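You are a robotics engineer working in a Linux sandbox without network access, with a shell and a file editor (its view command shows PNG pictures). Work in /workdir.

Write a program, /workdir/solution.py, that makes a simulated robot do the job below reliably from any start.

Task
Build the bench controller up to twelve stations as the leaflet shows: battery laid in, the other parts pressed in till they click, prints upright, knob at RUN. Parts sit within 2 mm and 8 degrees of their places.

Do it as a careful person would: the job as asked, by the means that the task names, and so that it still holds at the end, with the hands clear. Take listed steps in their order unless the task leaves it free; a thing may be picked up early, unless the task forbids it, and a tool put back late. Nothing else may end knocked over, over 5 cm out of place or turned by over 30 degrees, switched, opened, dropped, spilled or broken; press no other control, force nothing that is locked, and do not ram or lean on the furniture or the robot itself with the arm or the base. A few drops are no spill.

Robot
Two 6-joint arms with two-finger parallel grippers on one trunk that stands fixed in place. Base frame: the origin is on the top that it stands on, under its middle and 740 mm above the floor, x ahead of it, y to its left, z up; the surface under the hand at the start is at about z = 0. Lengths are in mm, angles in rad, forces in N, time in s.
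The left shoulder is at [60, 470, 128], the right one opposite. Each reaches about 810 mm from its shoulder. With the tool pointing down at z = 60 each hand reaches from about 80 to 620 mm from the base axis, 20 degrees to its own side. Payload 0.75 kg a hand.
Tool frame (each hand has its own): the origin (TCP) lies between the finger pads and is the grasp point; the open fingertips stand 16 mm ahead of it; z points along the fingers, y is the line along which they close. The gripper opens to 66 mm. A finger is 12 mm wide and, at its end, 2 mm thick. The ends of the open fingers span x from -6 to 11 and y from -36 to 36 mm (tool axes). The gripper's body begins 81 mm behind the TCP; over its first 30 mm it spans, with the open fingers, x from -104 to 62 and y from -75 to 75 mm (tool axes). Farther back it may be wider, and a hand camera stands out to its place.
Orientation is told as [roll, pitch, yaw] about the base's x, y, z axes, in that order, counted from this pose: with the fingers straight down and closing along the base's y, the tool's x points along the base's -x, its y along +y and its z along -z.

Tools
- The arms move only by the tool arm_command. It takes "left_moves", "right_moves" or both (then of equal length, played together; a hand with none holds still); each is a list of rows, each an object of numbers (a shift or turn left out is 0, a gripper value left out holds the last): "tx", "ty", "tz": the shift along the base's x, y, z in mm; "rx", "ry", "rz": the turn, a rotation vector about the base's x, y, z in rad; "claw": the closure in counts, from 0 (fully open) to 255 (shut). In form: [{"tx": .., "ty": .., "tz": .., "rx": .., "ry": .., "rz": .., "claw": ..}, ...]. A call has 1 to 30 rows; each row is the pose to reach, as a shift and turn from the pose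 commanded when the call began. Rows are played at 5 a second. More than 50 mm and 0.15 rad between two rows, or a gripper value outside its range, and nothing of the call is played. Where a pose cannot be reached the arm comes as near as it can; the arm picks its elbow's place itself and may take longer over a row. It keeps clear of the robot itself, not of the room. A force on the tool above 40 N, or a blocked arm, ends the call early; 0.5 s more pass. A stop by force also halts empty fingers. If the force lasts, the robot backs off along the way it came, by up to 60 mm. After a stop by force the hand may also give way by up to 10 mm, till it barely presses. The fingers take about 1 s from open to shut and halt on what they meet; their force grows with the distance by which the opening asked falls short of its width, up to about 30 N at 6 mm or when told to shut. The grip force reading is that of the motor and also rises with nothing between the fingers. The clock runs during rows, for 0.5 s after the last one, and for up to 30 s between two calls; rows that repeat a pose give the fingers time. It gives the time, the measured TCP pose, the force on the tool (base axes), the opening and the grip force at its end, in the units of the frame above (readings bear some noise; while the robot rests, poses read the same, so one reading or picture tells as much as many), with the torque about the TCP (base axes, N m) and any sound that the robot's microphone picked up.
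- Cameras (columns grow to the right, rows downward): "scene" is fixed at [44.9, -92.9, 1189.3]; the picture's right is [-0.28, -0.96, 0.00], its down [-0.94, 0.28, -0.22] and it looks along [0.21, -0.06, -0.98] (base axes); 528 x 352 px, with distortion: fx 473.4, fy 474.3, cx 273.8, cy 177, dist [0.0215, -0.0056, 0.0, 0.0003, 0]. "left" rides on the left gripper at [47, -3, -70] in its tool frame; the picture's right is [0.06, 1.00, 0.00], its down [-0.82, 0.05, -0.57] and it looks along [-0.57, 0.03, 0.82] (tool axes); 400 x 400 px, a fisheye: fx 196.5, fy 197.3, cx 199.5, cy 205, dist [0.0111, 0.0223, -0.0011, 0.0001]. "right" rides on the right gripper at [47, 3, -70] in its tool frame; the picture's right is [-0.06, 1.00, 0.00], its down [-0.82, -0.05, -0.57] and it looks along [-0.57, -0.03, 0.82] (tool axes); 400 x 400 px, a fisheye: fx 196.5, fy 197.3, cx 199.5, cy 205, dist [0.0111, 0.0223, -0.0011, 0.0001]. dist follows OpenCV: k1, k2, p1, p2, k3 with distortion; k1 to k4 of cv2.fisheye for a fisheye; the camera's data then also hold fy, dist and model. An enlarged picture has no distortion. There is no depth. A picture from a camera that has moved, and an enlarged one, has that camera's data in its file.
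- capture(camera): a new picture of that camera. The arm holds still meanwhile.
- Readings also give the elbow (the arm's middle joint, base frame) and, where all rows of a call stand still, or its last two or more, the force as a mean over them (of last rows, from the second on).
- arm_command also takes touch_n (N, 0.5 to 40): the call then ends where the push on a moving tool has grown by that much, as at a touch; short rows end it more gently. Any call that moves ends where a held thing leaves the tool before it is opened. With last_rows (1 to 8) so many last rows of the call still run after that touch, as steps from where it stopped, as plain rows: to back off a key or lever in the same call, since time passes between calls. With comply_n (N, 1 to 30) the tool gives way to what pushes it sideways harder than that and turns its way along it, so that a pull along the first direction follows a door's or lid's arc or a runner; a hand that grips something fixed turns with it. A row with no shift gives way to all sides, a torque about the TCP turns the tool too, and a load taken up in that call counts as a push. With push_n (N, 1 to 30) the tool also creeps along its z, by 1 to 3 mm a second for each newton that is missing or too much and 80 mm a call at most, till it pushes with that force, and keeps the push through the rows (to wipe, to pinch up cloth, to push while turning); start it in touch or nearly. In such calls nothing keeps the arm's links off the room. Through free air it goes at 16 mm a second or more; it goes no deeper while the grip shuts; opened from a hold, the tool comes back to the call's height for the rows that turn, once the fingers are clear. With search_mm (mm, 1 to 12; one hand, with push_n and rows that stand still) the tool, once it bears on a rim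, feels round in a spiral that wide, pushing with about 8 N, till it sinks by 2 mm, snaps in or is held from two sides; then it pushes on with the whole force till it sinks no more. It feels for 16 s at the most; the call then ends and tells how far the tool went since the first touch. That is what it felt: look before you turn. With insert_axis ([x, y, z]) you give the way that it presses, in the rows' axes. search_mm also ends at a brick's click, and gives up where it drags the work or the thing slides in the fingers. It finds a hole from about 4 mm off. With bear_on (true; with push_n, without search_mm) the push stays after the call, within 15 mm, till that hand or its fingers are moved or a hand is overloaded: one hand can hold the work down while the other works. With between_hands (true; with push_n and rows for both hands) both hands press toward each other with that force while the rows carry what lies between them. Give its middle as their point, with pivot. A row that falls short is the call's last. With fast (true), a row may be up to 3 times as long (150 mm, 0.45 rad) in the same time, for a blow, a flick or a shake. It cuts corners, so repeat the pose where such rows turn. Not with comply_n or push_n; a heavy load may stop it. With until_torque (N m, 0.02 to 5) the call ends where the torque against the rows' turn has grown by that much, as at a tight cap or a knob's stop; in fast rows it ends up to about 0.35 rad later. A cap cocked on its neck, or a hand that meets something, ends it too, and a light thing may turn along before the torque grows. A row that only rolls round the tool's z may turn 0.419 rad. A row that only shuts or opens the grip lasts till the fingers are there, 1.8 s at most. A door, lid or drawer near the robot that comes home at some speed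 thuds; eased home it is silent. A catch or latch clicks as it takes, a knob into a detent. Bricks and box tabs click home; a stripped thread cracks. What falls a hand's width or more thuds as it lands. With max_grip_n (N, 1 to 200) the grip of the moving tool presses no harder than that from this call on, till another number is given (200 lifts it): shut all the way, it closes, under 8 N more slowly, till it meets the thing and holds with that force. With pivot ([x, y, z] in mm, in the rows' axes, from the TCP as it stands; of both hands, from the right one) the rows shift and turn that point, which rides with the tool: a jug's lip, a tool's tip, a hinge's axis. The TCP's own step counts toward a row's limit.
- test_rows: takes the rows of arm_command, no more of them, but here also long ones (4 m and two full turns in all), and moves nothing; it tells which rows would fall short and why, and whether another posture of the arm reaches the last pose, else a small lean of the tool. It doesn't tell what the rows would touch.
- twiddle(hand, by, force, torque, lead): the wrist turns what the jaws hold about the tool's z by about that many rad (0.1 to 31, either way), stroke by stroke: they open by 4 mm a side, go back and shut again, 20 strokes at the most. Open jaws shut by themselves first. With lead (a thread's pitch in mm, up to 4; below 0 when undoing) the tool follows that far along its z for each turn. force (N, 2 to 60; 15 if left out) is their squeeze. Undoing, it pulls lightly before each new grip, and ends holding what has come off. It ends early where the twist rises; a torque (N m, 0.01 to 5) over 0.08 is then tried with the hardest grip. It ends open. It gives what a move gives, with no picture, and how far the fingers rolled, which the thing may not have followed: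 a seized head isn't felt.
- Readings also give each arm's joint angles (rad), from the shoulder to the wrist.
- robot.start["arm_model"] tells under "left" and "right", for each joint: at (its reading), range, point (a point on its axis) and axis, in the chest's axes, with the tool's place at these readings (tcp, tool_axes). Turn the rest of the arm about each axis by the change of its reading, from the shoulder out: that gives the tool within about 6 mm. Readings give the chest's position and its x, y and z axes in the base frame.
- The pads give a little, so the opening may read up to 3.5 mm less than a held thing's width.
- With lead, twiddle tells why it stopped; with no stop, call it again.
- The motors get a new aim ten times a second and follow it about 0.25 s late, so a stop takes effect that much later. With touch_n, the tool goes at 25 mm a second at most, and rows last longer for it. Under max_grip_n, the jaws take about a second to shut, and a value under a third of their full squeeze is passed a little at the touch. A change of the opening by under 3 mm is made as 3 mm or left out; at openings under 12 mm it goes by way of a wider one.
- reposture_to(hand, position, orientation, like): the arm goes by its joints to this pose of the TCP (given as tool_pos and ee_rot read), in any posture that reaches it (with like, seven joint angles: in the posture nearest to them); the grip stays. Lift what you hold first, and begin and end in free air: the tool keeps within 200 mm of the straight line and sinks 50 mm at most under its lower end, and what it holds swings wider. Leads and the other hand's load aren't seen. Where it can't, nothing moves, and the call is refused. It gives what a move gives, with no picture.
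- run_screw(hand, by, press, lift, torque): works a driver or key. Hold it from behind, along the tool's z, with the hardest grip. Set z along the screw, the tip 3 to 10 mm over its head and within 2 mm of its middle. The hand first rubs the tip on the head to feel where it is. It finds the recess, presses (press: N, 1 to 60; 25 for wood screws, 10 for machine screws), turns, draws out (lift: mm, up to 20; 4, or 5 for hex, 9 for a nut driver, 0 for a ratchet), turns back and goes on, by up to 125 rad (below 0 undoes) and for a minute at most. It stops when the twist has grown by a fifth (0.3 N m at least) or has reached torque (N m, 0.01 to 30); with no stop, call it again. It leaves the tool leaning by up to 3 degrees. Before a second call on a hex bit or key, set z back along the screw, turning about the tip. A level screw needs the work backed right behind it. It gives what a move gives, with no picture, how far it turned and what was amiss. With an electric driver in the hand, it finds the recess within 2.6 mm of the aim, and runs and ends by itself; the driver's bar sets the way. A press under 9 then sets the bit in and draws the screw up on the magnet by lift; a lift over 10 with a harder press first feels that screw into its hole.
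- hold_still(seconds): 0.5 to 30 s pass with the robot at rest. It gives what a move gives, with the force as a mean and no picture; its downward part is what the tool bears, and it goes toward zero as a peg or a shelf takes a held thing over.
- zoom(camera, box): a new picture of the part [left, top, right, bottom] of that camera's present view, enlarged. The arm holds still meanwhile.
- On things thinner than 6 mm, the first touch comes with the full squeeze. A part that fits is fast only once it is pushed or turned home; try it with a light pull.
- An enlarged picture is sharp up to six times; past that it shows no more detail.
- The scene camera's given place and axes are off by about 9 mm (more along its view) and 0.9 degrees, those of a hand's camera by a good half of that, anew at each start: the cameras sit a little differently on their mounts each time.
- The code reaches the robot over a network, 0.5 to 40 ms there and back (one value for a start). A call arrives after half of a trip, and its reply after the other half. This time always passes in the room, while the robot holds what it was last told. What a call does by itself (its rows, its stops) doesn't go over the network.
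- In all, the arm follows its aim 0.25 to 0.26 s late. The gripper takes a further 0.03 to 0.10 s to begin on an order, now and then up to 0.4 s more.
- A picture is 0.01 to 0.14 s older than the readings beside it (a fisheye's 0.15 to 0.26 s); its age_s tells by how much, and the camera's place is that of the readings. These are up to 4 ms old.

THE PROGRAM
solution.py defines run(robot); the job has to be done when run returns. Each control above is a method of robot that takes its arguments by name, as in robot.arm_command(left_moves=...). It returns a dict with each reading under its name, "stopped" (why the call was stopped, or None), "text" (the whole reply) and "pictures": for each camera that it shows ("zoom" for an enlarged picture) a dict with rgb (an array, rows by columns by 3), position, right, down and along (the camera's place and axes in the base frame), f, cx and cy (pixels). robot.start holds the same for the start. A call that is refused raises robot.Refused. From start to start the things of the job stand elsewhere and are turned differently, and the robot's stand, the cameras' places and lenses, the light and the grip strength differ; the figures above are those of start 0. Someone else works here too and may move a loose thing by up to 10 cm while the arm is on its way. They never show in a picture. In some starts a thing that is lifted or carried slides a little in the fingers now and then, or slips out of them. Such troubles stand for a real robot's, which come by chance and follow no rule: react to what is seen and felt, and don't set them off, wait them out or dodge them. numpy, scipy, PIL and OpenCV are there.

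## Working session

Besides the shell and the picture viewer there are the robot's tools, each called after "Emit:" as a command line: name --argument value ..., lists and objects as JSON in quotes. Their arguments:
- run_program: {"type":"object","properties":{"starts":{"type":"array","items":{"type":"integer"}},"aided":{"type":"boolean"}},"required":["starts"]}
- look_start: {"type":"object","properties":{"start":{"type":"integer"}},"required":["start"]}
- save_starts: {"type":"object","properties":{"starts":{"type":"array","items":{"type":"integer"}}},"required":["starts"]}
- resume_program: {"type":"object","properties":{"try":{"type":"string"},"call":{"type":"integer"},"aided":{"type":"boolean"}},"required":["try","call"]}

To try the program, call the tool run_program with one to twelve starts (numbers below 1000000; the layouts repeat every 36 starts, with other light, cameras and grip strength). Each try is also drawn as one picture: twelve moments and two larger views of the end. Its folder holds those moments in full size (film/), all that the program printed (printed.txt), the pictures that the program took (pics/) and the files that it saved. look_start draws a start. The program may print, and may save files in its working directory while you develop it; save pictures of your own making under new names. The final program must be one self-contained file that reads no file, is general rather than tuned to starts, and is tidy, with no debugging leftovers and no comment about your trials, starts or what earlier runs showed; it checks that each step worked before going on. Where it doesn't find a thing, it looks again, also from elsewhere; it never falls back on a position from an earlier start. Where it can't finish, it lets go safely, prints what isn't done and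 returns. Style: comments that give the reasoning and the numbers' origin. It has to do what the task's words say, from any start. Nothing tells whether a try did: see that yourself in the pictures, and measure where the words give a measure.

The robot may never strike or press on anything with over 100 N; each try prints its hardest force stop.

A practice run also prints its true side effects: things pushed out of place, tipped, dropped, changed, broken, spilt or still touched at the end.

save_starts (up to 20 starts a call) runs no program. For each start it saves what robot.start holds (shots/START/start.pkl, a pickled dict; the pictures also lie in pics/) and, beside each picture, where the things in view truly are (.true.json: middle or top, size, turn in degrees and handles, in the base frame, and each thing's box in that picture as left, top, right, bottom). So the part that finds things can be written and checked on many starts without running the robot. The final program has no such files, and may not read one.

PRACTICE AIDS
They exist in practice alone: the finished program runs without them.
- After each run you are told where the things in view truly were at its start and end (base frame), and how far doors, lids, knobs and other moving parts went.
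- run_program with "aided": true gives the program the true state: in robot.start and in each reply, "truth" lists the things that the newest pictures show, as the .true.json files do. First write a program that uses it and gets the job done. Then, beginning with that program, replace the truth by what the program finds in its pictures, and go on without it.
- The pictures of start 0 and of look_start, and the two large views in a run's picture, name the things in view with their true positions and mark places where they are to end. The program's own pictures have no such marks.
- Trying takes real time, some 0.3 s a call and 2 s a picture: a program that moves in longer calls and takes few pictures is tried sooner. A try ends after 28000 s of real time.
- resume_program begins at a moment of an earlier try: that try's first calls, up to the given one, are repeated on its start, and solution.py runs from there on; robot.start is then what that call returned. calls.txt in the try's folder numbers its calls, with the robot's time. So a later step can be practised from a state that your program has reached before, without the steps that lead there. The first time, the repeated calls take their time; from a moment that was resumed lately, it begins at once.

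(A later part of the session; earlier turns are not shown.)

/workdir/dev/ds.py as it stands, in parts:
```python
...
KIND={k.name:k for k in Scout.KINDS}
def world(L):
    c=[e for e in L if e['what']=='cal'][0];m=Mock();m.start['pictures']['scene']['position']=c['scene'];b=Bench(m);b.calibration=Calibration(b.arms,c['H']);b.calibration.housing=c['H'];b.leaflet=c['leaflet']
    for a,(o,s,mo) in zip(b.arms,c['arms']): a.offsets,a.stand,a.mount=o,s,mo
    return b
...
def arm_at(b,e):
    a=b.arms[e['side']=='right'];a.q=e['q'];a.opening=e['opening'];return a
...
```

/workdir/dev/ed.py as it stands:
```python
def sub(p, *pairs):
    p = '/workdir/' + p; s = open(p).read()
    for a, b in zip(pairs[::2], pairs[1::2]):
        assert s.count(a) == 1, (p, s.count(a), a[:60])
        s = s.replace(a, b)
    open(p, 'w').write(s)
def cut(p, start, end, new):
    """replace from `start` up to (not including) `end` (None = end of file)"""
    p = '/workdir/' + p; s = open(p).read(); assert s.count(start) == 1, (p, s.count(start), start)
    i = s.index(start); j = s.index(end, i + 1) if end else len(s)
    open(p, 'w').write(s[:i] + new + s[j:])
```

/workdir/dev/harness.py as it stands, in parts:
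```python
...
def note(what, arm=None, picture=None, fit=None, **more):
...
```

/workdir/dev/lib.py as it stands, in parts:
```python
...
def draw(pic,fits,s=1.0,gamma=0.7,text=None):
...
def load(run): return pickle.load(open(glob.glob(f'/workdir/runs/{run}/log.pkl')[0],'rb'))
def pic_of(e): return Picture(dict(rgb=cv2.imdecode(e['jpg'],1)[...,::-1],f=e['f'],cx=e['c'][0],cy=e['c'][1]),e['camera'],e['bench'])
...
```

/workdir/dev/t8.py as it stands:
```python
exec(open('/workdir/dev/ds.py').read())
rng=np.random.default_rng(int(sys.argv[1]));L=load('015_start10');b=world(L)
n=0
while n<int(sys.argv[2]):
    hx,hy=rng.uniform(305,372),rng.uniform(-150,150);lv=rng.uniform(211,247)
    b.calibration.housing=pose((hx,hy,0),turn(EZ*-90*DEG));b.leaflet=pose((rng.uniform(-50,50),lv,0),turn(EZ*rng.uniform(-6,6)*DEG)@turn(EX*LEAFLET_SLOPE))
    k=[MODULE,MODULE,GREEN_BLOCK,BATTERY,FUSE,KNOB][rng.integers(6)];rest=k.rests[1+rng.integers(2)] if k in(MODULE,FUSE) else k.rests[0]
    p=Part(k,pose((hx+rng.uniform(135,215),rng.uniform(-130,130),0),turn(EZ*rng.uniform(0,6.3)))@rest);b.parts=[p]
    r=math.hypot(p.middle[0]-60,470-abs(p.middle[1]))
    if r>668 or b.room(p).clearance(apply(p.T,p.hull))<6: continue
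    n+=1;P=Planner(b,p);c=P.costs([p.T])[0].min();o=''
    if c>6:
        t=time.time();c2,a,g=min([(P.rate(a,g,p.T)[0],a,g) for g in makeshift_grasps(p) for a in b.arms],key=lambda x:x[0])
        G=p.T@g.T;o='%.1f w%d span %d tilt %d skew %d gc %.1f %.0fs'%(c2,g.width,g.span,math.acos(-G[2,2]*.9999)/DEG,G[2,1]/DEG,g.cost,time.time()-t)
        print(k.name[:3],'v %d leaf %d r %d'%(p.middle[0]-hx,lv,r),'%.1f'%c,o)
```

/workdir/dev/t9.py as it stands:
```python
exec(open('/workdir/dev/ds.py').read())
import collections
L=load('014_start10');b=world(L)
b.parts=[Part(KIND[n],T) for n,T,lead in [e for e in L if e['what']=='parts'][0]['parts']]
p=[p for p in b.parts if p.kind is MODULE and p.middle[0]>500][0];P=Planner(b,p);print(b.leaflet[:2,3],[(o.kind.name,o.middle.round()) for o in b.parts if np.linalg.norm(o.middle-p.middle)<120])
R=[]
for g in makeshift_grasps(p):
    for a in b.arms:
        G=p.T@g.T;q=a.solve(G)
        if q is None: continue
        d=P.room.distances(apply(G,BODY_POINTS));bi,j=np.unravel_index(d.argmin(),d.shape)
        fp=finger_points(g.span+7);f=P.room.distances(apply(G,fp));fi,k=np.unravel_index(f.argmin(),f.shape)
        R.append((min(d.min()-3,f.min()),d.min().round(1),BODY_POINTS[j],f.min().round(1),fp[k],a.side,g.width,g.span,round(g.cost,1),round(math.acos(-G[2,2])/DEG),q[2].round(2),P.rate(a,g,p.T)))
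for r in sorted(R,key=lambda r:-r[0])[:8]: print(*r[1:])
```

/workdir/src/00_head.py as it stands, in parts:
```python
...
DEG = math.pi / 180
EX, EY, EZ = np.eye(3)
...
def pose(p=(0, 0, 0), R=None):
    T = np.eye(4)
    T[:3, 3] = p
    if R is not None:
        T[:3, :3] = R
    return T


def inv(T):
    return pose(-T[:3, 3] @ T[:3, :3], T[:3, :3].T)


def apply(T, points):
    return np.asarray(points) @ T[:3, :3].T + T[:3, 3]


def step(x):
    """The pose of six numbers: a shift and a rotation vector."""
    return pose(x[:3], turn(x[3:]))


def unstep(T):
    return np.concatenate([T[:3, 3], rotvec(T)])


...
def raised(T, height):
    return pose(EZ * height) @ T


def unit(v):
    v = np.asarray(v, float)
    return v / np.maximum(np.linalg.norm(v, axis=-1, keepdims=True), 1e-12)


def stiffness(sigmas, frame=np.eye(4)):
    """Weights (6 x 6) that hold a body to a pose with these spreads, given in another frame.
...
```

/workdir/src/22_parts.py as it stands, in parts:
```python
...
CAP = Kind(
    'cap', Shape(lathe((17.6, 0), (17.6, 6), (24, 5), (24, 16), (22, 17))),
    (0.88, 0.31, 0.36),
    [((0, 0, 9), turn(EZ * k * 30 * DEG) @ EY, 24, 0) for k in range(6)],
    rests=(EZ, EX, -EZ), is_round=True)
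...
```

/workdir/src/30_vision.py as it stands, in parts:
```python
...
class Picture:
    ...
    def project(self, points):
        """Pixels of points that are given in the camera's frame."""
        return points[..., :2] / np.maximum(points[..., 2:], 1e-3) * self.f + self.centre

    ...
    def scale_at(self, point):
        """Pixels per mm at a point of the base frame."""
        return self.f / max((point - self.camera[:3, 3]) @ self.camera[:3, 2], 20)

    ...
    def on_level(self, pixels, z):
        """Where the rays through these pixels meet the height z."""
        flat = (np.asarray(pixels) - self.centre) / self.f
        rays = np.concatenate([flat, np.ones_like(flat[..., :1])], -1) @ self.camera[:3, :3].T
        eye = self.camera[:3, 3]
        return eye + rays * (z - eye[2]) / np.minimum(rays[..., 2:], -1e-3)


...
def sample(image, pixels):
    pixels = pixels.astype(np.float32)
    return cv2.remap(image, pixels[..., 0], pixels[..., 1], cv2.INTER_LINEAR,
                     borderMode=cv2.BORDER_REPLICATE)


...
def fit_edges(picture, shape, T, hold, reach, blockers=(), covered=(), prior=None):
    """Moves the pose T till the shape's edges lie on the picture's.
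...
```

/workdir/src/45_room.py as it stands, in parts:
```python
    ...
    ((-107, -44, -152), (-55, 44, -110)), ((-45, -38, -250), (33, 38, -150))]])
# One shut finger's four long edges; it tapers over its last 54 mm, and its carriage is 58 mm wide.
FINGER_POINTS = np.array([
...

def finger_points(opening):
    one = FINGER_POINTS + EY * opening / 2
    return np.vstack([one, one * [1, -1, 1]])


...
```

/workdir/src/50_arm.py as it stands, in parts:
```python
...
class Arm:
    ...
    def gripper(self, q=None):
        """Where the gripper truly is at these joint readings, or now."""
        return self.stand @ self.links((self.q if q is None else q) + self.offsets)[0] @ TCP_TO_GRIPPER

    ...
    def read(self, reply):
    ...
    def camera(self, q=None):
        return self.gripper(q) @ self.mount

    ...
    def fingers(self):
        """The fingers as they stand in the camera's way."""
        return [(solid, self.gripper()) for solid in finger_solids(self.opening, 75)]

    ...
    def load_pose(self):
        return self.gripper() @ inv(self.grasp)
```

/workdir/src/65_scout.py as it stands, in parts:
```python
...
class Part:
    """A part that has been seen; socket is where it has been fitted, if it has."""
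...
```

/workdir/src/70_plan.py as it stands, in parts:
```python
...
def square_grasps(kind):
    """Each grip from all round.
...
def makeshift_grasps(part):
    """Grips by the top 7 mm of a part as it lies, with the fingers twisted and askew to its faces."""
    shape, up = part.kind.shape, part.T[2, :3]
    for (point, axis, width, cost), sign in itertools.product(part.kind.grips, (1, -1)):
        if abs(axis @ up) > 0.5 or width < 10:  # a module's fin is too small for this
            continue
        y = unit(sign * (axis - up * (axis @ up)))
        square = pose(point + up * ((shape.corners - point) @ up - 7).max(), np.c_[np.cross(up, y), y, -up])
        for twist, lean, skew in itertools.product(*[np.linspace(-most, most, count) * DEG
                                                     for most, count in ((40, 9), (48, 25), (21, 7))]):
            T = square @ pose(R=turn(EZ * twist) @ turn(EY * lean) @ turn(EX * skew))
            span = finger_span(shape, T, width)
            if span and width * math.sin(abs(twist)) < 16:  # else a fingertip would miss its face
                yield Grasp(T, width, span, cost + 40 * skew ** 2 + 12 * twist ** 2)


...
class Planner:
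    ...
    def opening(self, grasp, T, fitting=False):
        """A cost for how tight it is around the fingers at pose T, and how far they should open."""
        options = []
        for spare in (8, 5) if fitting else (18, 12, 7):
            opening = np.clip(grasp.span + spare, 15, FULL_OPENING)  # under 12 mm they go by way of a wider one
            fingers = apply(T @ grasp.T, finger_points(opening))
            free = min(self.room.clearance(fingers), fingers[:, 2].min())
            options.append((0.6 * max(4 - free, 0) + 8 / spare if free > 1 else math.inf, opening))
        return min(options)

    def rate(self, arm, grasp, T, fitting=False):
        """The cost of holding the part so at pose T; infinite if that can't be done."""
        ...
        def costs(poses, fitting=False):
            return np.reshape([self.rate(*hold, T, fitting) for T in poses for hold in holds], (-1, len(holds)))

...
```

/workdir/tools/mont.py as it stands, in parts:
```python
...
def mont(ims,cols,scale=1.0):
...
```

```bash
cd /workdir && export OMP_NUM_THREADS=1 && python - <<'E'
exec(open('dev/ed.py').read())
sub('src/70_plan.py','(8, 5) if fitting else (18, 12, 7)','(8, 5) if fitting else (18, 12, 7, 3)',
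'''            options.append((0.6 * max(4 - free, 0) + 8 / spare if free > 1 else math.inf, opening))
''','''            options.append((0.6 * max(4 - free, 0) + 60 / spare ** 2 if free > 0 else math.inf, opening))
            if free > 4:
                break
''','Grips by the top 7 mm','Grips by the top 6 mm','@ up - 7).max()','@ up - 6).max()')
sub('dev/t8.py','rng.uniform(135,215)','rng.uniform(135,185)',"if r>668 or","if not 615<r<668 or")
E
(python dev/t8.py 1 25 > tmp/a.txt &  python dev/t8.py 2 25 > tmp/b.txt; wait; cat tmp/a.txt tmp/b.txt | sort); python dev/t9.py | head -4
```

```text
[ 12. 214.] [('sensor link', array([537.,  95.,   9.])), ('module', array([514.,   8.,  11.]))]
3.7 [-26. -50. -97.] 0.8 [ 23.3 -43.6 -54. ] right 22 30 3.3 25 0.52 inf
7.0 [ 59. -18. -86.] 0.6 [ 23.3 -43.6 -54. ] left 22 30 4.0 31 0.62 10.21826200200406
10.2 [-26. -25. -97.] 0.4 [-23.3  44.6 -54. ] left 22 32 13.2 22 0.89 18.61739401428348Traceback (most recent call last):
  File "/workdir/dev/t8.py", line 11, in <module>
    n+=1;P=Planner(b,p);c=P.costs([p.T])[0].min();o=''
                          ^^^^^^^
AttributeError: 'Planner' object has no attribute 'costs'
Traceback (most recent call last):
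  File "/workdir/dev/t8.py", line 11, in <module>
    n+=1;P=Planner(b,p);c=P.costs([p.T])[0].min();o=''
                          ^^^^^^^
AttributeError: 'Planner' object has no attribute 'costs'
```

```bash
cd /workdir && export OMP_NUM_THREADS=1 && python - <<'E'
exec(open('dev/ed.py').read())
cut('src/45_room.py',"# One shut finger's four",'def finger_points','''# One shut finger's inner and outer face; it tapers over its last 54 mm, and its carriage is 58 mm wide.
FINGER_POINTS = np.array([
    (side * min(5.1 + taper * back, 29), y, -back) for back in (0, 3, 6, 10, 14, 19, 25, 32, 42, 54, 68, 84)
    for y, taper in ((0.096 * back, 0.337), (1.5 + 0.437 * min(back, 54), 0.215)) for side in (-1, 0, 1)])


''')
sub('dev/t8.py','P.costs([p.T])[0].min()','min(P.rate(a,g,p.T) for a in b.arms for g in square_grasps(k))')
E
(python dev/t8.py 1 25 > tmp/a.txt &  python dev/t8.py 2 25 > tmp/b.txt; wait; cat tmp/a.txt tmp/b.txt | sort); python dev/t9.py | head -4
```

```text
[ 12. 214.] [('sensor link', array([537.,  95.,   9.])), ('module', array([514.,   8.,  11.]))]
19.7 [ -55.  -44. -110.] 3.6 [-23.3   25.68 -54.  ] left 22 34 13.2 21 0.57 17.312008790607287
5.4 [-26.  75. -97.] 2.1 [ 16.71 -45.6  -54.  ] left 22 34 6.9 38 0.59 13.481398165809608
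5.0 [ 24. -50. -97.] 0.7 [ 16.71 -45.6  -54.  ] left 22 34 6.9 41 0.75 12.56203824299332Traceback (most recent call last):
  File "/workdir/dev/t8.py", line 13, in <module>
    t=time.time();c2,a,g=min([(P.rate(a,g,p.T)[0],a,g) for g in makeshift_grasps(p) for a in b.arms],key=lambda x:x[0])
                               ~~~~~~~~~~~~~~~^^^
TypeError: 'float' object is not subscriptable
Traceback (most recent call last):
  File "/workdir/dev/t8.py", line 13, in <module>
    t=time.time();c2,a,g=min([(P.rate(a,g,p.T)[0],a,g) for g in makeshift_grasps(p) for a in b.arms],key=lambda x:x[0])
                               ~~~~~~~~~~~~~~~^^^
TypeError: 'float' object is not subscriptable
```

```bash
cd /workdir && export OMP_NUM_THREADS=1 && sed -i 's/P.rate(a,g,p.T)\[0\]/P.rate(a,g,p.T)/' dev/t8.py && (python dev/t8.py 1 25 > tmp/a.txt &  python dev/t8.py 2 25 > tmp/b.txt; wait; cat tmp/a.txt tmp/b.txt | sort | awk '$9>7 || $9=="inf"')
cat > src/75_slide.py <<'E'
# ---------------------------------------------------------------------------------------------
# Handling the parts.
# ---------------------------------------------------------------------------------------------

def silhouette(picture, solids):
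    """The mask of (solid, pose) pairs in a picture."""
    mask = np.zeros(picture.rgb.shape[:2], np.uint8)
    for solid, place in solids:
        pixels = np.clip(picture.pixels(apply(place, solid.corners)), -9999, 9999)
        cv2.fillConvexPoly(mask, cv2.convexHull(pixels.astype(np.int32)), 1)
    return mask


class SlideWatch:
    """Remembers how a part looked when it was gripped, to tell later if it has moved in the fingers.

    Over the housing its outline is lost among other edges, so the marks on its faces are compared.
    """

    def __init__(self, arm, picture):
        self.arm, self.kind = arm, arm.part.kind
        body = silhouette(picture, [(solid, arm.load_pose()) for solid in self.kind.shape.solids])
        rim = np.ones((11, 11), np.uint8)
        body = cv2.dilate(body, rim) if self.kind is CAP else cv2.erode(body, rim)
        pixels = 3 * np.argwhere((body > cv2.dilate(silhouette(picture, arm.fingers()), rim))[::3, ::3])[:, ::-1]
        self.points = apply(inv(picture.camera), picture.on_level(pixels, arm.gripper()[2, 3]))
        self.down = -picture.camera[2, :3]
        self.marks = self.marks_in(picture, self.points[None])[0]

    def marks_in(self, picture, points):
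        """The fine detail at rows of points in the camera's frame, evened out for light and contrast."""
        rgb = picture.rgb + 5
        # A cap bears no marks, but nothing near it is as red.
        tone = 20 * rgb[..., 0] / rgb.sum(2) if self.kind is CAP else np.sqrt(rgb.mean(2))
        detail = cv2.GaussianBlur(tone, (0, 0), 1.5) - cv2.GaussianBlur(tone, (0, 0), 3.5)
        detail /= np.sqrt(cv2.GaussianBlur(detail ** 2, (0, 0), 8) + 0.05 ** 2)  # 0.05 is about the grain
        return unit(sample(detail, picture.project(points)))

    def sunk(self, picture):
        """How far (mm) the part has slid down; None if it has moved in some other way."""
        depths, sideways = np.arange(-6, 8.1, 0.25), np.arange(-0.45, 0.5, 0.15)  # the pads give that much
        match = np.max([self.marks_in(picture, self.points + EX * x + depths[:, None, None] * self.down) @ self.marks
                        for x in sideways], 0)
        trace('sunk %.2f match %.2f' % (depths[match.argmax()], match.max()))
        return depths[match.argmax()] if match.max() > 0.3 else None


E
cat > dev/t6.py <<'E'
exec(open('/workdir/dev/ds.py').read())
import collections
S=collections.defaultdict(list);ims=[];TR=[]
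def trace(a): TR.append([float(x) for x in a.split()[1::2]])
for s in (0,16,10,15):
    L=load('015_start%d'%s);ref=None;b=world(L)
    for e in L:
        if e['what'] in('pre','check'): ref=None
        if e['what']!='held' or (s==0 and e['n']>1096): continue
        k=KIND[e['name']];p=pic_of(e);a=arm_at(b,e)
        if ref is None:
            ref=p;a.part=Part(k,e['T']);a.grasp=e['grasp'];key=(k.name[:6],round(e['opening']),e['T'][2,2]>.9);W=SlideWatch(a,p);continue
        W.sunk(p);d,best=TR[-1]
        S[key].append(TR[-1])
        if abs(d)>1 or best<.5: print(s,e['n'],key,d,best);ims+=[draw(ref,[],150/max(ref.size),text='%d ref'%s),draw(p,[],150/max(p.size),text='%d %.1f %.2f'%(e['n'],d,best))]
for k in sorted(S): a=np.array(S[k]);print(*k,len(a),np.median(a,0),np.sort(a[:,-1])[:5])
print(p.size)
cv2.imwrite('tmp/m.png',mont(ims[:40],8))
E
python dev/t6.py
```

```text
bat v 152 leaf 221 r 644 inf 7.5 w26 span 28 tilt 18 skew 13 gc 4.4 4s
fus v 144 leaf 218 r 645 inf 7.8 w30 span 32 tilt 45 skew 9 gc 2.4 2s
gre v 139 leaf 234 r 643 inf 12.9 w16 span 24 tilt 22 skew -20 gc 6.8 2s
gre v 151 leaf 221 r 650 inf 12.2 w16 span 24 tilt 22 skew 20 gc 6.8 2s
mod v 153 leaf 224 r 648 inf 11.5 w22 span 24 tilt 34 skew -18 gc 7.4 4s
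0 419 ('module', 6, np.True_) 0.0 0.49
0 507 ('module', 6, np.True_) 0.0 0.47
0 556 ('module', 6, np.True_) 0.0 0.48
0 586 ('green ', 15, np.True_) -0.25 0.29
0 625 ('green ', 15, np.True_) 0.0 0.47
0 677 ('green ', 15, np.True_) -0.25 0.44
0 827 ('fuse c', 29, np.False_) -1.0 0.41
0 876 ('white ', 15, np.True_) 0.25 0.49
0 972 ('cap', 22, np.True_) -0.75 0.33
0 1002 ('cap', 22, np.True_) 0.75 0.27
0 1065 ('cover', 33, np.True_) 0.0 0.36
0 1076 ('cover', 33, np.True_) -0.25 0.34
0 1085 ('cover', 33, np.True_) -0.5 0.32
0 1095 ('cover', 33, np.True_) -0.75 0.33
0 1096 ('cover', 33, np.True_) -0.75 0.32
16 290 ('module', 6, np.True_) -0.25 0.42
16 301 ('module', 6, np.True_) 0.0 0.42
16 404 ('module', 6, np.True_) 5.5 0.38
16 453 ('module', 6, np.True_) 4.75 0.38
16 535 ('module', 6, np.True_) 0.25 0.38
16 546 ('module', 6, np.True_) 0.25 0.35
16 599 ('module', 6, np.True_) 0.25 0.43
16 674 ('green ', 15, np.True_) 3.75 0.41
16 685 ('green ', 15, np.True_) 2.75 0.39
16 695 ('green ', 15, np.True_) 3.0 0.38
16 708 ('green ', 15, np.True_) -5.75 0.16
16 712 ('green ', 15, np.True_) -2.75 0.47
16 753 ('green ', 15, np.True_) 0.0 0.31
16 863 ('green ', 15, np.True_) -0.25 0.39
16 889 ('fuse c', 29, np.False_) 0.5 0.23
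16 963 ('white ', 15, np.True_) 0.0 0.47
16 1109 ('cap', 22, np.True_) 0.5 0.34
16 1144 ('cap', 22, np.True_) 1.75 0.3
16 1173 ('knob', 10, np.True_) -4.75 0.23
16 1205 ('cover', 11, np.True_) 3.5 0.72
10 366 ('module', 6, np.True_) 0.0 0.4
10 380 ('module', 6, np.True_) -5.25 0.23
10 382 ('module', 6, np.True_) -5.25 0.23
10 386 ('module', 6, np.True_) -5.5 0.27
10 413 ('module', 6, np.True_) 0.0 0.37
15 408 ('module', 6, np.True_) 0.25 0.37
15 528 ('module', 6, np.True_) 0.0 0.44
15 579 ('module', 6, np.True_) 0.0 0.38
15 590 ('module', 6, np.True_) -1.5 0.3
15 604 ('module', 6, np.True_) -1.25 0.25
batter 25 True 6 [0.   0.95] [0.54 0.67 0.94 0.96 0.97]
cap 22 True 4 [0.62 0.32] [0.27 0.3  0.33 0.34]
cover 11 True 1 [3.5  0.72] [0.72]
cover 33 True 5 [-0.5   0.33] [0.32 0.32 0.33 0.34 0.36]
fuse c 29 False 3 [0.   0.41] [0.23 0.41 0.84]
fuse c 29 True 4 [0.   0.76] [0.51 0.59 0.92 0.96]
green  15 True 21 [0.   0.51] [0.16 0.29 0.31 0.38 0.39]
green  20 True 1 [0.   0.57] [0.57]
knob 10 True 2 [-2.25  0.46] [0.23 0.7 ]
module 6 False 26 [0.  0.7] [0.58 0.58 0.58 0.6  0.6 ]
module 6 True 28 [0.   0.42] [0.23 0.23 0.25 0.27 0.3 ]
module 21 False 2 [0.   0.77] [0.76 0.77]
module 43 False 12 [0.   0.77] [0.51 0.59 0.63 0.64 0.67]
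sensor 15 True 3 [0.   0.68] [0.68 0.68 0.76]
white  15 True 2 [0.12 0.48] [0.47 0.49]
[400 400]
```

View /workdir/tmp/m.png

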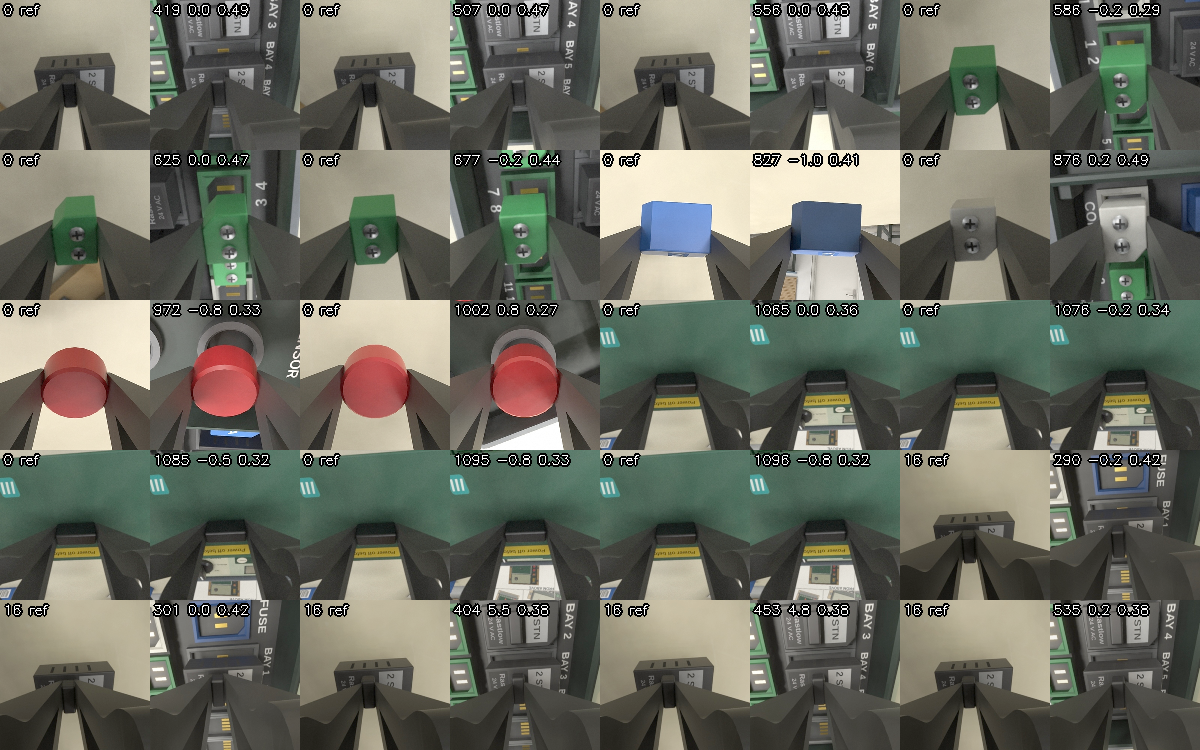

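```bash
cd /workdir && export OMP_NUM_THREADS=1 && cat > dev/t6.py <<'E'
exec(open('/workdir/dev/ds.py').read())
import collections
S=collections.defaultdict(list);ims=[];TR=[]
def trace(a): TR.append([float(x) for x in a.split()[1::2]])
for s in (0,16,10,15):
    L=load('015_start%d'%s);ref=None;b=world(L)
    for e in L:
        if e['what'] in('pre','check'): ref=None
        if e['what']!='held' or (s==0 and e['n']>1066): continue
        k=KIND[e['name']];p=pic_of(e);a=arm_at(b,e);sc=p.scale_at(e['G'][:3,3])
        if ref is None:
            ref=p;a.part=Part(k,e['T']);a.grasp=e['grasp'];key=(k.name[:6],round(e['opening']),bool(e['T'][2,2]>.9))
            f0=fit_edges(p,k.shape,a.load_pose(),stiffness([1,.4,.3,1e-4,1e-4,.02],inv(a.grasp)),2*sc,a.fingers());a.grasp=inv(f0.T)@a.gripper()
            W=SlideWatch(a,p);continue
        W.sunk(p);d,best=TR[-1]
        hold=stiffness([.1,.1,.1,.001,.001,.002],inv(a.grasp))
        f=fit_edges(p,k.shape,raised(a.load_pose(),-d),hold,3,a.fingers())
        riv=max((fit_edges(p,k.shape,raised(a.gripper(),-z)@step((0,0,0,0,pi*DEG,0))@inv(a.grasp),stiffness([.3,.1,.5,.001,.01,.002],inv(a.grasp)),5,a.fingers()).support,pi,z) for pi in(-44,-36,-28,-20,20,28,36,44) for z in (0,2.5,5))
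        S[key].append([d,best,f0.support,f.support,f.support-riv[0]])
        if abs(d)>1 or f.support<.5 or f.support<riv[0]+.05: print(s,e['n'],key,d,best,'%.2f %.2f'%(f0.support,f.support),np.array(riv));ims+=[draw(ref,f0,200/max(ref.size),text='%d ref'%s),draw(p,f,200/max(p.size),text='%d %.1f %.2f'%(e['n'],d,best))]
for k in sorted(S): a=np.array(S[k]);print(*k,len(a),np.median(a,0),np.sort(a[:,-2])[:5])
cv2.imwrite('tmp/m.png',mont(ims[:48],8))
E
python dev/t6.py
```

```text
0 241 ('module', 6, True) 0.0 0.55 0.77 0.44 [  0.75 -20.     0.  ]
0 297 ('module', 6, True) 0.0 0.47 0.78 0.40 [  0.72 -20.     0.  ]
0 368 ('module', 6, True) 0.0 0.48 0.77 0.44 [  0.71 -20.     0.  ]
0 419 ('module', 6, True) 0.0 0.45 0.78 0.43 [  0.72 -20.     0.  ]
0 507 ('module', 6, True) 0.0 0.41 0.78 0.42 [  0.72 -20.     0.  ]
0 556 ('module', 6, True) 0.0 0.47 0.77 0.46 [  0.74 -20.     0.  ]
0 735 ('green ', 20, True) 0.0 0.54 0.54 0.50 [  0.39 -20.     0.  ]
0 755 ('green ', 15, True) 0.25 0.61 0.64 0.50 [  0.53 -20.     5.  ]
0 767 ('green ', 15, True) 0.25 0.62 0.64 0.48 [  0.52 -20.     5.  ]
0 779 ('green ', 15, True) 0.25 0.62 0.64 0.51 [  0.53 -20.     5.  ]
0 827 ('fuse c', 29, False) -1.5 0.4 0.89 0.37 [ 0.53 20.    2.5 ]
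0 1065 ('cover', 33, True) 0.0 0.36 0.46 0.41 [  0.44 -28.     5.  ]
16 290 ('module', 6, True) 0.0 0.36 0.61 0.35 [  0.53 -20.     2.5 ]
16 301 ('module', 6, True) 0.0 0.36 0.61 0.37 [  0.58 -20.     0.  ]
16 329 ('module', 6, False) 0.75 0.71 0.29 0.23 [ 0.34 44.    2.5 ]
16 352 ('module', 6, True) 0.0 0.5 0.77 0.59 [  0.69 -20.     0.  ]
16 404 ('module', 6, True) 5.5 0.38 0.78 0.39 [  0.74 -20.     5.  ]
16 453 ('module', 6, True) 4.75 0.4 0.77 0.44 [  0.7 -20.    5. ]
16 535 ('module', 6, True) 0.25 0.37 0.77 0.50 [  0.74 -20.     0.  ]
16 546 ('module', 6, True) 0.25 0.33 0.77 0.48 [  0.71 -20.     0.  ]
16 599 ('module', 6, True) 0.25 0.44 0.78 0.49 [  0.58 -20.     0.  ]
16 674 ('green ', 15, True) 2.5 0.45 0.63 0.37 [ 0.37 44.    0.  ]
16 685 ('green ', 15, True) 2.75 0.42 0.63 0.38 [ 0.45 20.    2.5 ]
16 695 ('green ', 15, True) 2.75 0.42 0.63 0.45 [ 0.41 44.    2.5 ]
16 708 ('green ', 15, True) -2.75 0.15 0.63 0.49 [  0.44 -20.     2.5 ]
16 712 ('green ', 15, True) -3.25 0.45 0.63 0.52 [ 0.39 20.    2.5 ]
16 889 ('fuse c', 29, False) 0.5 0.23 0.85 0.39 [ 0.48 28.    5.  ]
16 963 ('white ', 15, True) 0.0 0.41 0.65 0.59 [  0.54 -28.     5.  ]
16 1144 ('cap', 22, True) 1.75 0.29 0.33 0.43 [ 0.35 20.    5.  ]
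16 1173 ('knob', 10, True) -4.75 0.23 0.78 0.35 [  0.53 -20.     0.  ]
16 1205 ('cover', 11, True) 3.5 0.72 0.67 0.64 [ 0.26 28.    0.  ]
10 304 ('module', 6, True) 0.0 0.61 0.72 0.66 [  0.61 -20.     0.  ]
10 366 ('module', 6, True) 0.0 0.39 0.81 0.45 [  0.62 -36.     0.  ]
10 380 ('module', 6, True) -5.25 0.23 0.81 0.28 [ 0.35 28.    0.  ]
10 382 ('module', 6, True) -5.25 0.23 0.81 0.28 [ 0.34 28.    0.  ]
10 386 ('module', 6, True) -5.5 0.31 0.81 0.18 [  0.49 -20.     0.  ]
10 413 ('module', 6, True) 0.0 0.4 0.76 0.51 [  0.7 -20.    0. ]
10 466 ('module', 6, True) 0.0 0.56 0.78 0.52 [  0.69 -20.     0.  ]
10 523 ('module', 6, True) 0.25 0.55 0.77 0.53 [  0.68 -20.     0.  ]
15 408 ('module', 6, True) 0.25 0.43 0.83 0.42 [  0.69 -20.     0.  ]
15 499 ('module', 6, False) 0.0 0.52 0.77 0.77 [ 0.74 20.    5.  ]
15 528 ('module', 6, True) 0.0 0.45 0.81 0.41 [  0.7 -20.    0. ]
15 556 ('module', 6, False) 0.0 0.69 0.75 0.78 [ 0.75 20.    5.  ]
15 579 ('module', 6, True) 0.0 0.4 0.77 0.41 [  0.65 -28.     0.  ]
15 590 ('module', 6, True) -1.5 0.35 0.77 0.30 [  0.69 -28.     0.  ]
15 604 ('module', 6, True) -1.25 0.32 0.77 0.34 [  0.68 -20.     0.  ]
batter 25 True 6 [0.   0.95 0.64 0.68 0.22] [0.55 0.59 0.68 0.69 0.69]
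cap 22 True 4 [-0.12  0.32  0.84  0.77  0.32] [0.43 0.71 0.83 0.84]
cover 11 True 1 [3.5  0.72 0.67 0.64 0.38] [0.64]
cover 33 True 1 [ 0.    0.36  0.46  0.41 -0.03] [0.41]
fuse c 29 False 3 [ 0.    0.4   0.85  0.39 -0.08] [0.37 0.39 0.77]
fuse c 29 True 4 [0.12 0.72 0.75 0.72 0.36] [0.62 0.67 0.77 0.77]
green  15 True 21 [0.   0.55 0.65 0.57 0.09] [0.37 0.38 0.45 0.48 0.49]
green  20 True 1 [0.   0.54 0.54 0.5  0.1 ] [0.5]
knob 10 True 2 [-2.25  0.46  0.8   0.58  0.09] [0.35 0.81]
module 6 False 26 [0.   0.68 0.77 0.78 0.33] [0.23 0.75 0.75 0.75 0.76]
module 6 True 28 [ 0.    0.41  0.77  0.44 -0.24] [0.18 0.28 0.28 0.3  0.34]
module 21 False 2 [0.   0.76 0.77 0.76 0.25] [0.73 0.78]
module 43 False 12 [0.   0.73 0.73 0.74 0.3 ] [0.57 0.67 0.68 0.69 0.71]
sensor 15 True 3 [0.   0.82 0.7  0.61 0.08] [0.61 0.61 0.65]
white  15 True 2 [0.12 0.46 0.61 0.64 0.13] [0.59 0.69]
```

View /workdir/tmp/m.png

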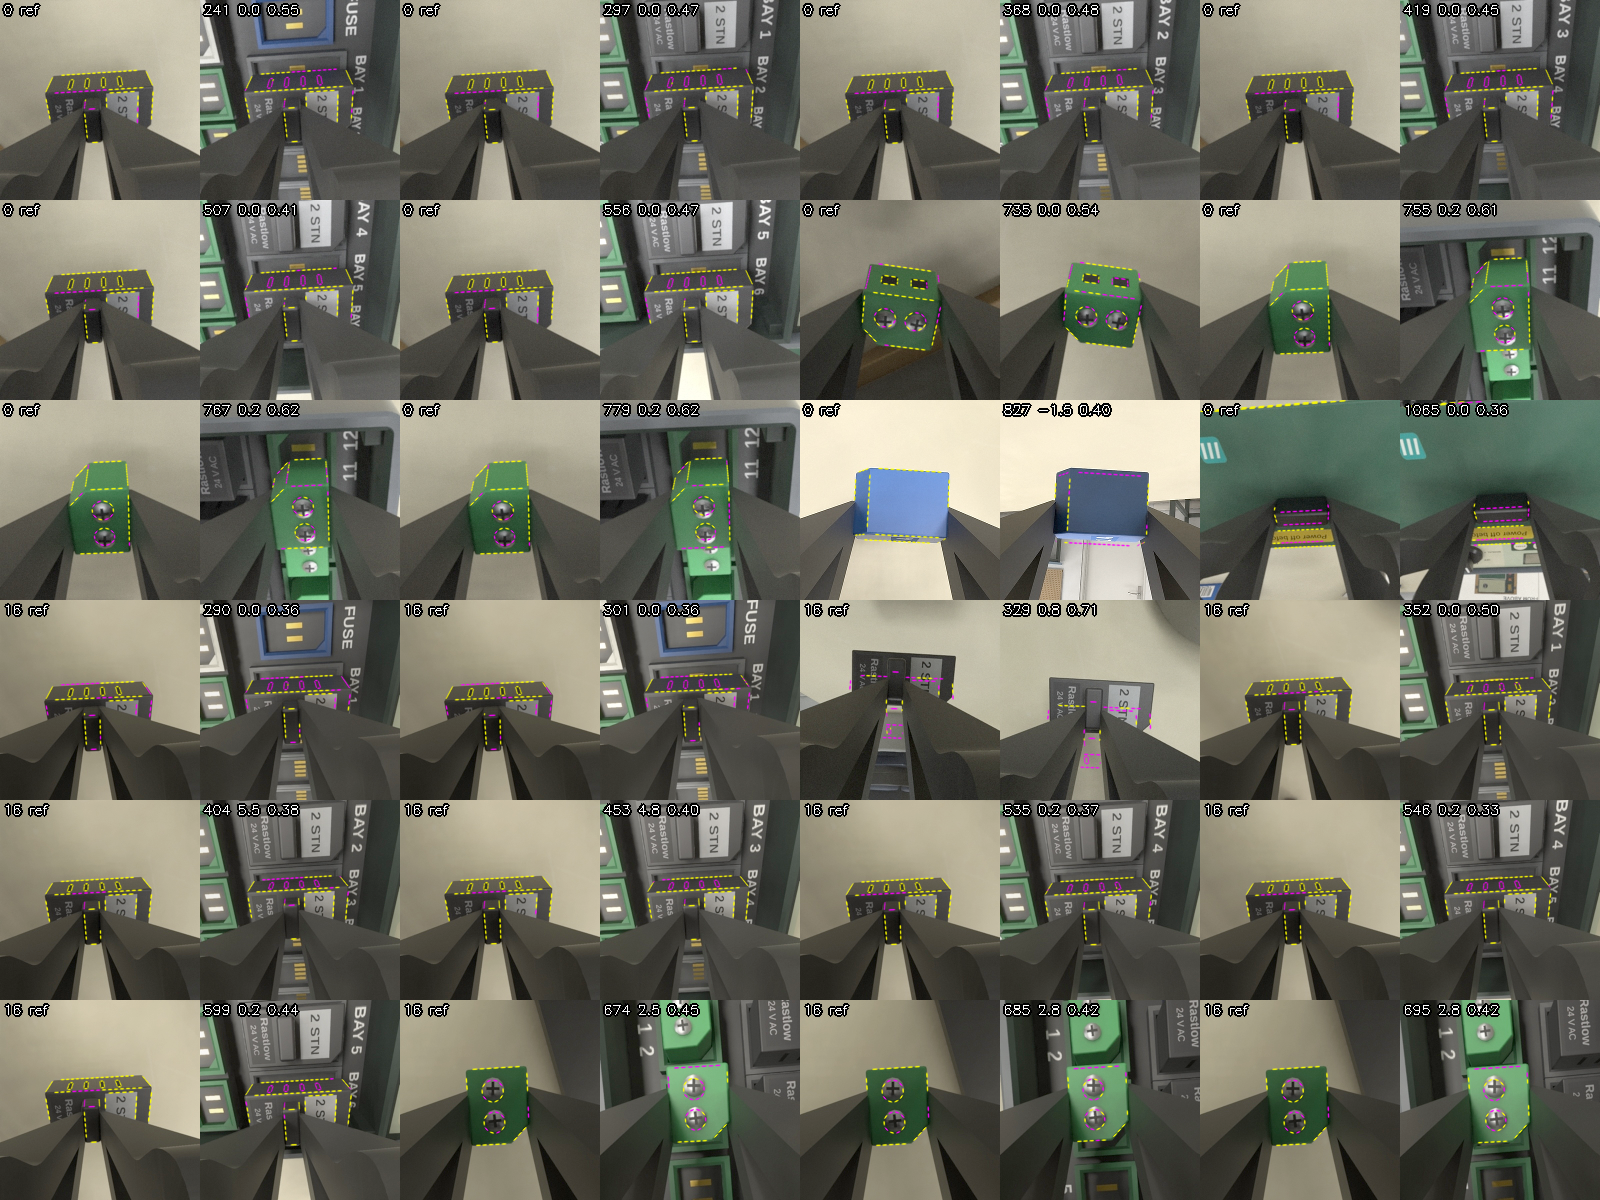

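```bash
cd /workdir && export OMP_NUM_THREADS=1 && cat > src/75_slide.py <<'E'
# ---------------------------------------------------------------------------------------------
# Handling the parts.
# ---------------------------------------------------------------------------------------------

def silhouette(picture, solids):
    """The mask of (solid, pose) pairs in a picture."""
    mask = np.zeros(picture.rgb.shape[:2], np.uint8)
    for solid, place in solids:
        pixels = np.clip(picture.pixels(apply(place, solid.corners)), -9999, 9999)
        cv2.fillConvexPoly(mask, cv2.convexHull(pixels.astype(np.int32)), 1)
    return mask


def fine_detail(picture):
    """A picture's lines and prints, evened out for light and contrast; 0.1 keeps the grain down."""
    tone = np.sqrt(picture.rgb.mean(2) + 5)
    detail = cv2.GaussianBlur(tone, (0, 0), 1.5) - cv2.GaussianBlur(tone, (0, 0), 3.5)
    return detail / np.sqrt(cv2.GaussianBlur(detail ** 2, (0, 0), 8) + 0.1 ** 2)


class SlideWatch:
    """Measures how a part sits in the fingers before it is lifted, and tells later if that has changed."""

    def __init__(self, arm):
        self.arm, self.shape = arm, arm.part.kind.shape
        self.middle = apply(inv(arm.grasp), self.shape.middle)
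        picture = self.look()
        # It still stands flat, so only its place along the pads and a slight twist are in doubt.
        fit = self.fit(picture, [1, 0.4, 0.2, 0.001, 0.001, 0.02], 2)
        note('learn', arm, picture, fit, name=arm.part.kind.name, grasp=arm.grasp); trace('learn %.2f' % fit.support, unstep(inv(arm.gripper()) @ fit.T @ arm.grasp) / [1, 1, 1, DEG, DEG, DEG])
        arm.grasp, self.support = inv(fit.T) @ arm.gripper(), fit.support
        body, rim = silhouette(picture, [(solid, fit.T) for solid in self.shape.solids]), np.ones((11, 11), np.uint8)
        self.marks = fine_detail(picture) * (cv2.erode(body, rim) > cv2.dilate(silhouette(picture, arm.fingers()), rim))

    def look(self):
        return self.arm.look(apply(self.arm.gripper(), self.middle), 1.1 * self.shape.radius + 10)

    def fit(self, picture, sigmas, reach):
        G, T = self.arm.gripper(), self.arm.load_pose()
        along_pads = unit(np.cross(G[:3, 1], EZ))
        frame = pose(G[:3, 3], np.c_[along_pads, np.cross(EZ, along_pads), EZ])
        return fit_edges(picture, self.shape, T, stiffness(sigmas, inv(frame) @ T),
                         reach * picture.scale_at(G[:3, 3]), self.arm.fingers())

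    def has_slid(self):
        """Dark parts lose their edges over the housing and plain ones have few marks, so either will do."""
        picture = self.look()
        fit = self.fit(picture, [0.05, 0.05, 0.05, 0.001, 0.001, 0.002], 0.6)
        match = cv2.matchTemplate(np.pad(fine_detail(picture), 24), self.marks, cv2.TM_CCORR)
        shift = np.linalg.norm(np.array(cv2.minMaxLoc(match)[3]) - 24) / picture.scale_at(self.arm.gripper()[:3, 3])
        note('held', self.arm, picture, fit, name=self.arm.part.kind.name, grasp=self.arm.grasp); trace('held %.2f shift %.2f' % (fit.support / max(self.support, .01), shift))
        return fit.support < 0.8 * self.support and shift > 0.6  # the pads give by up to 0.5 mm


E
cat > dev/t6.py <<'E'
exec(open('/workdir/dev/ds.py').read())
import collections
S=collections.defaultdict(list);TR=[]
def trace(a,*r): TR.append([float(x) for x in a.split()[1::2]])
for s in (0,16,10,15):
    L=load('015_start%d'%s);ref=None;b=world(L)
    for e in L:
        if e['what'] in('pre','check'): ref=None
        if e['what']!='held' or (s==0 and e['n']>1066): continue
        k=KIND[e['name']];p=pic_of(e);a=arm_at(b,e);a.look=lambda *x:p
        if ref is None:
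            ref=p;a.part=Part(k,e['T']);a.grasp=e['grasp'];key=(k.name[:6],round(e['opening']),bool(e['T'][2,2]>.9));W=SlideWatch(a);continue
        if not key[2]: continue
        u=np.dstack(np.meshgrid(*map(np.arange,ref.size)));p.rgb=sample(p.rgb,(u-ref.centre)/ref.f*p.f+p.centre);p.f=ref.f;p.centre=ref.centre
        sl=W.has_slid();S[key].append(TR[-1])
        if TR[-1][1]>.3: print(s,e['n'],key,TR[-1],sl)
for k in sorted(S): a=np.array(S[k]);print(*k,len(a),np.median(a,0))
E
python dev/t6.py
```

```text
0 972 ('cap', 22, True) [0.96, 1.73] False
0 1002 ('cap', 22, True) [1.04, 1.65] False
16 404 ('module', 6, True) [0.34, 1.83] True
16 453 ('module', 6, True) [0.34, 1.55] True
16 708 ('green ', 15, True) [0.48, 0.53] False
16 712 ('green ', 15, True) [0.79, 0.53] False
16 1109 ('cap', 22, True) [0.87, 1.79] False
16 1144 ('cap', 22, True) [0.79, 1.48] True
16 1173 ('knob', 10, True) [0.29, 2.25] True
16 1205 ('cover', 11, True) [0.18, 3.75] True
10 380 ('module', 6, True) [0.23, 3.58] True
10 382 ('module', 6, True) [0.18, 3.58] True
10 386 ('module', 6, True) [0.15, 3.79] True
15 590 ('module', 6, True) [0.38, 0.83] True
15 604 ('module', 6, True) [0.36, 0.85] True
batter 25 True 6 [1. 0.]
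cap 22 True 4 [0.92 1.69]
cover 11 True 1 [0.18 3.75]
cover 33 True 1 [0.81 0.  ]
fuse c 29 True 4 [0.99 0.  ]
green  15 True 21 [0.82 0.  ]
green  20 True 1 [0.93 0.  ]
knob 10 True 2 [0.64 1.12]
module 6 True 28 [0.54 0.  ]
sensor 15 True 3 [0.88 0.  ]
white  15 True 2 [1.03 0.  ]
```

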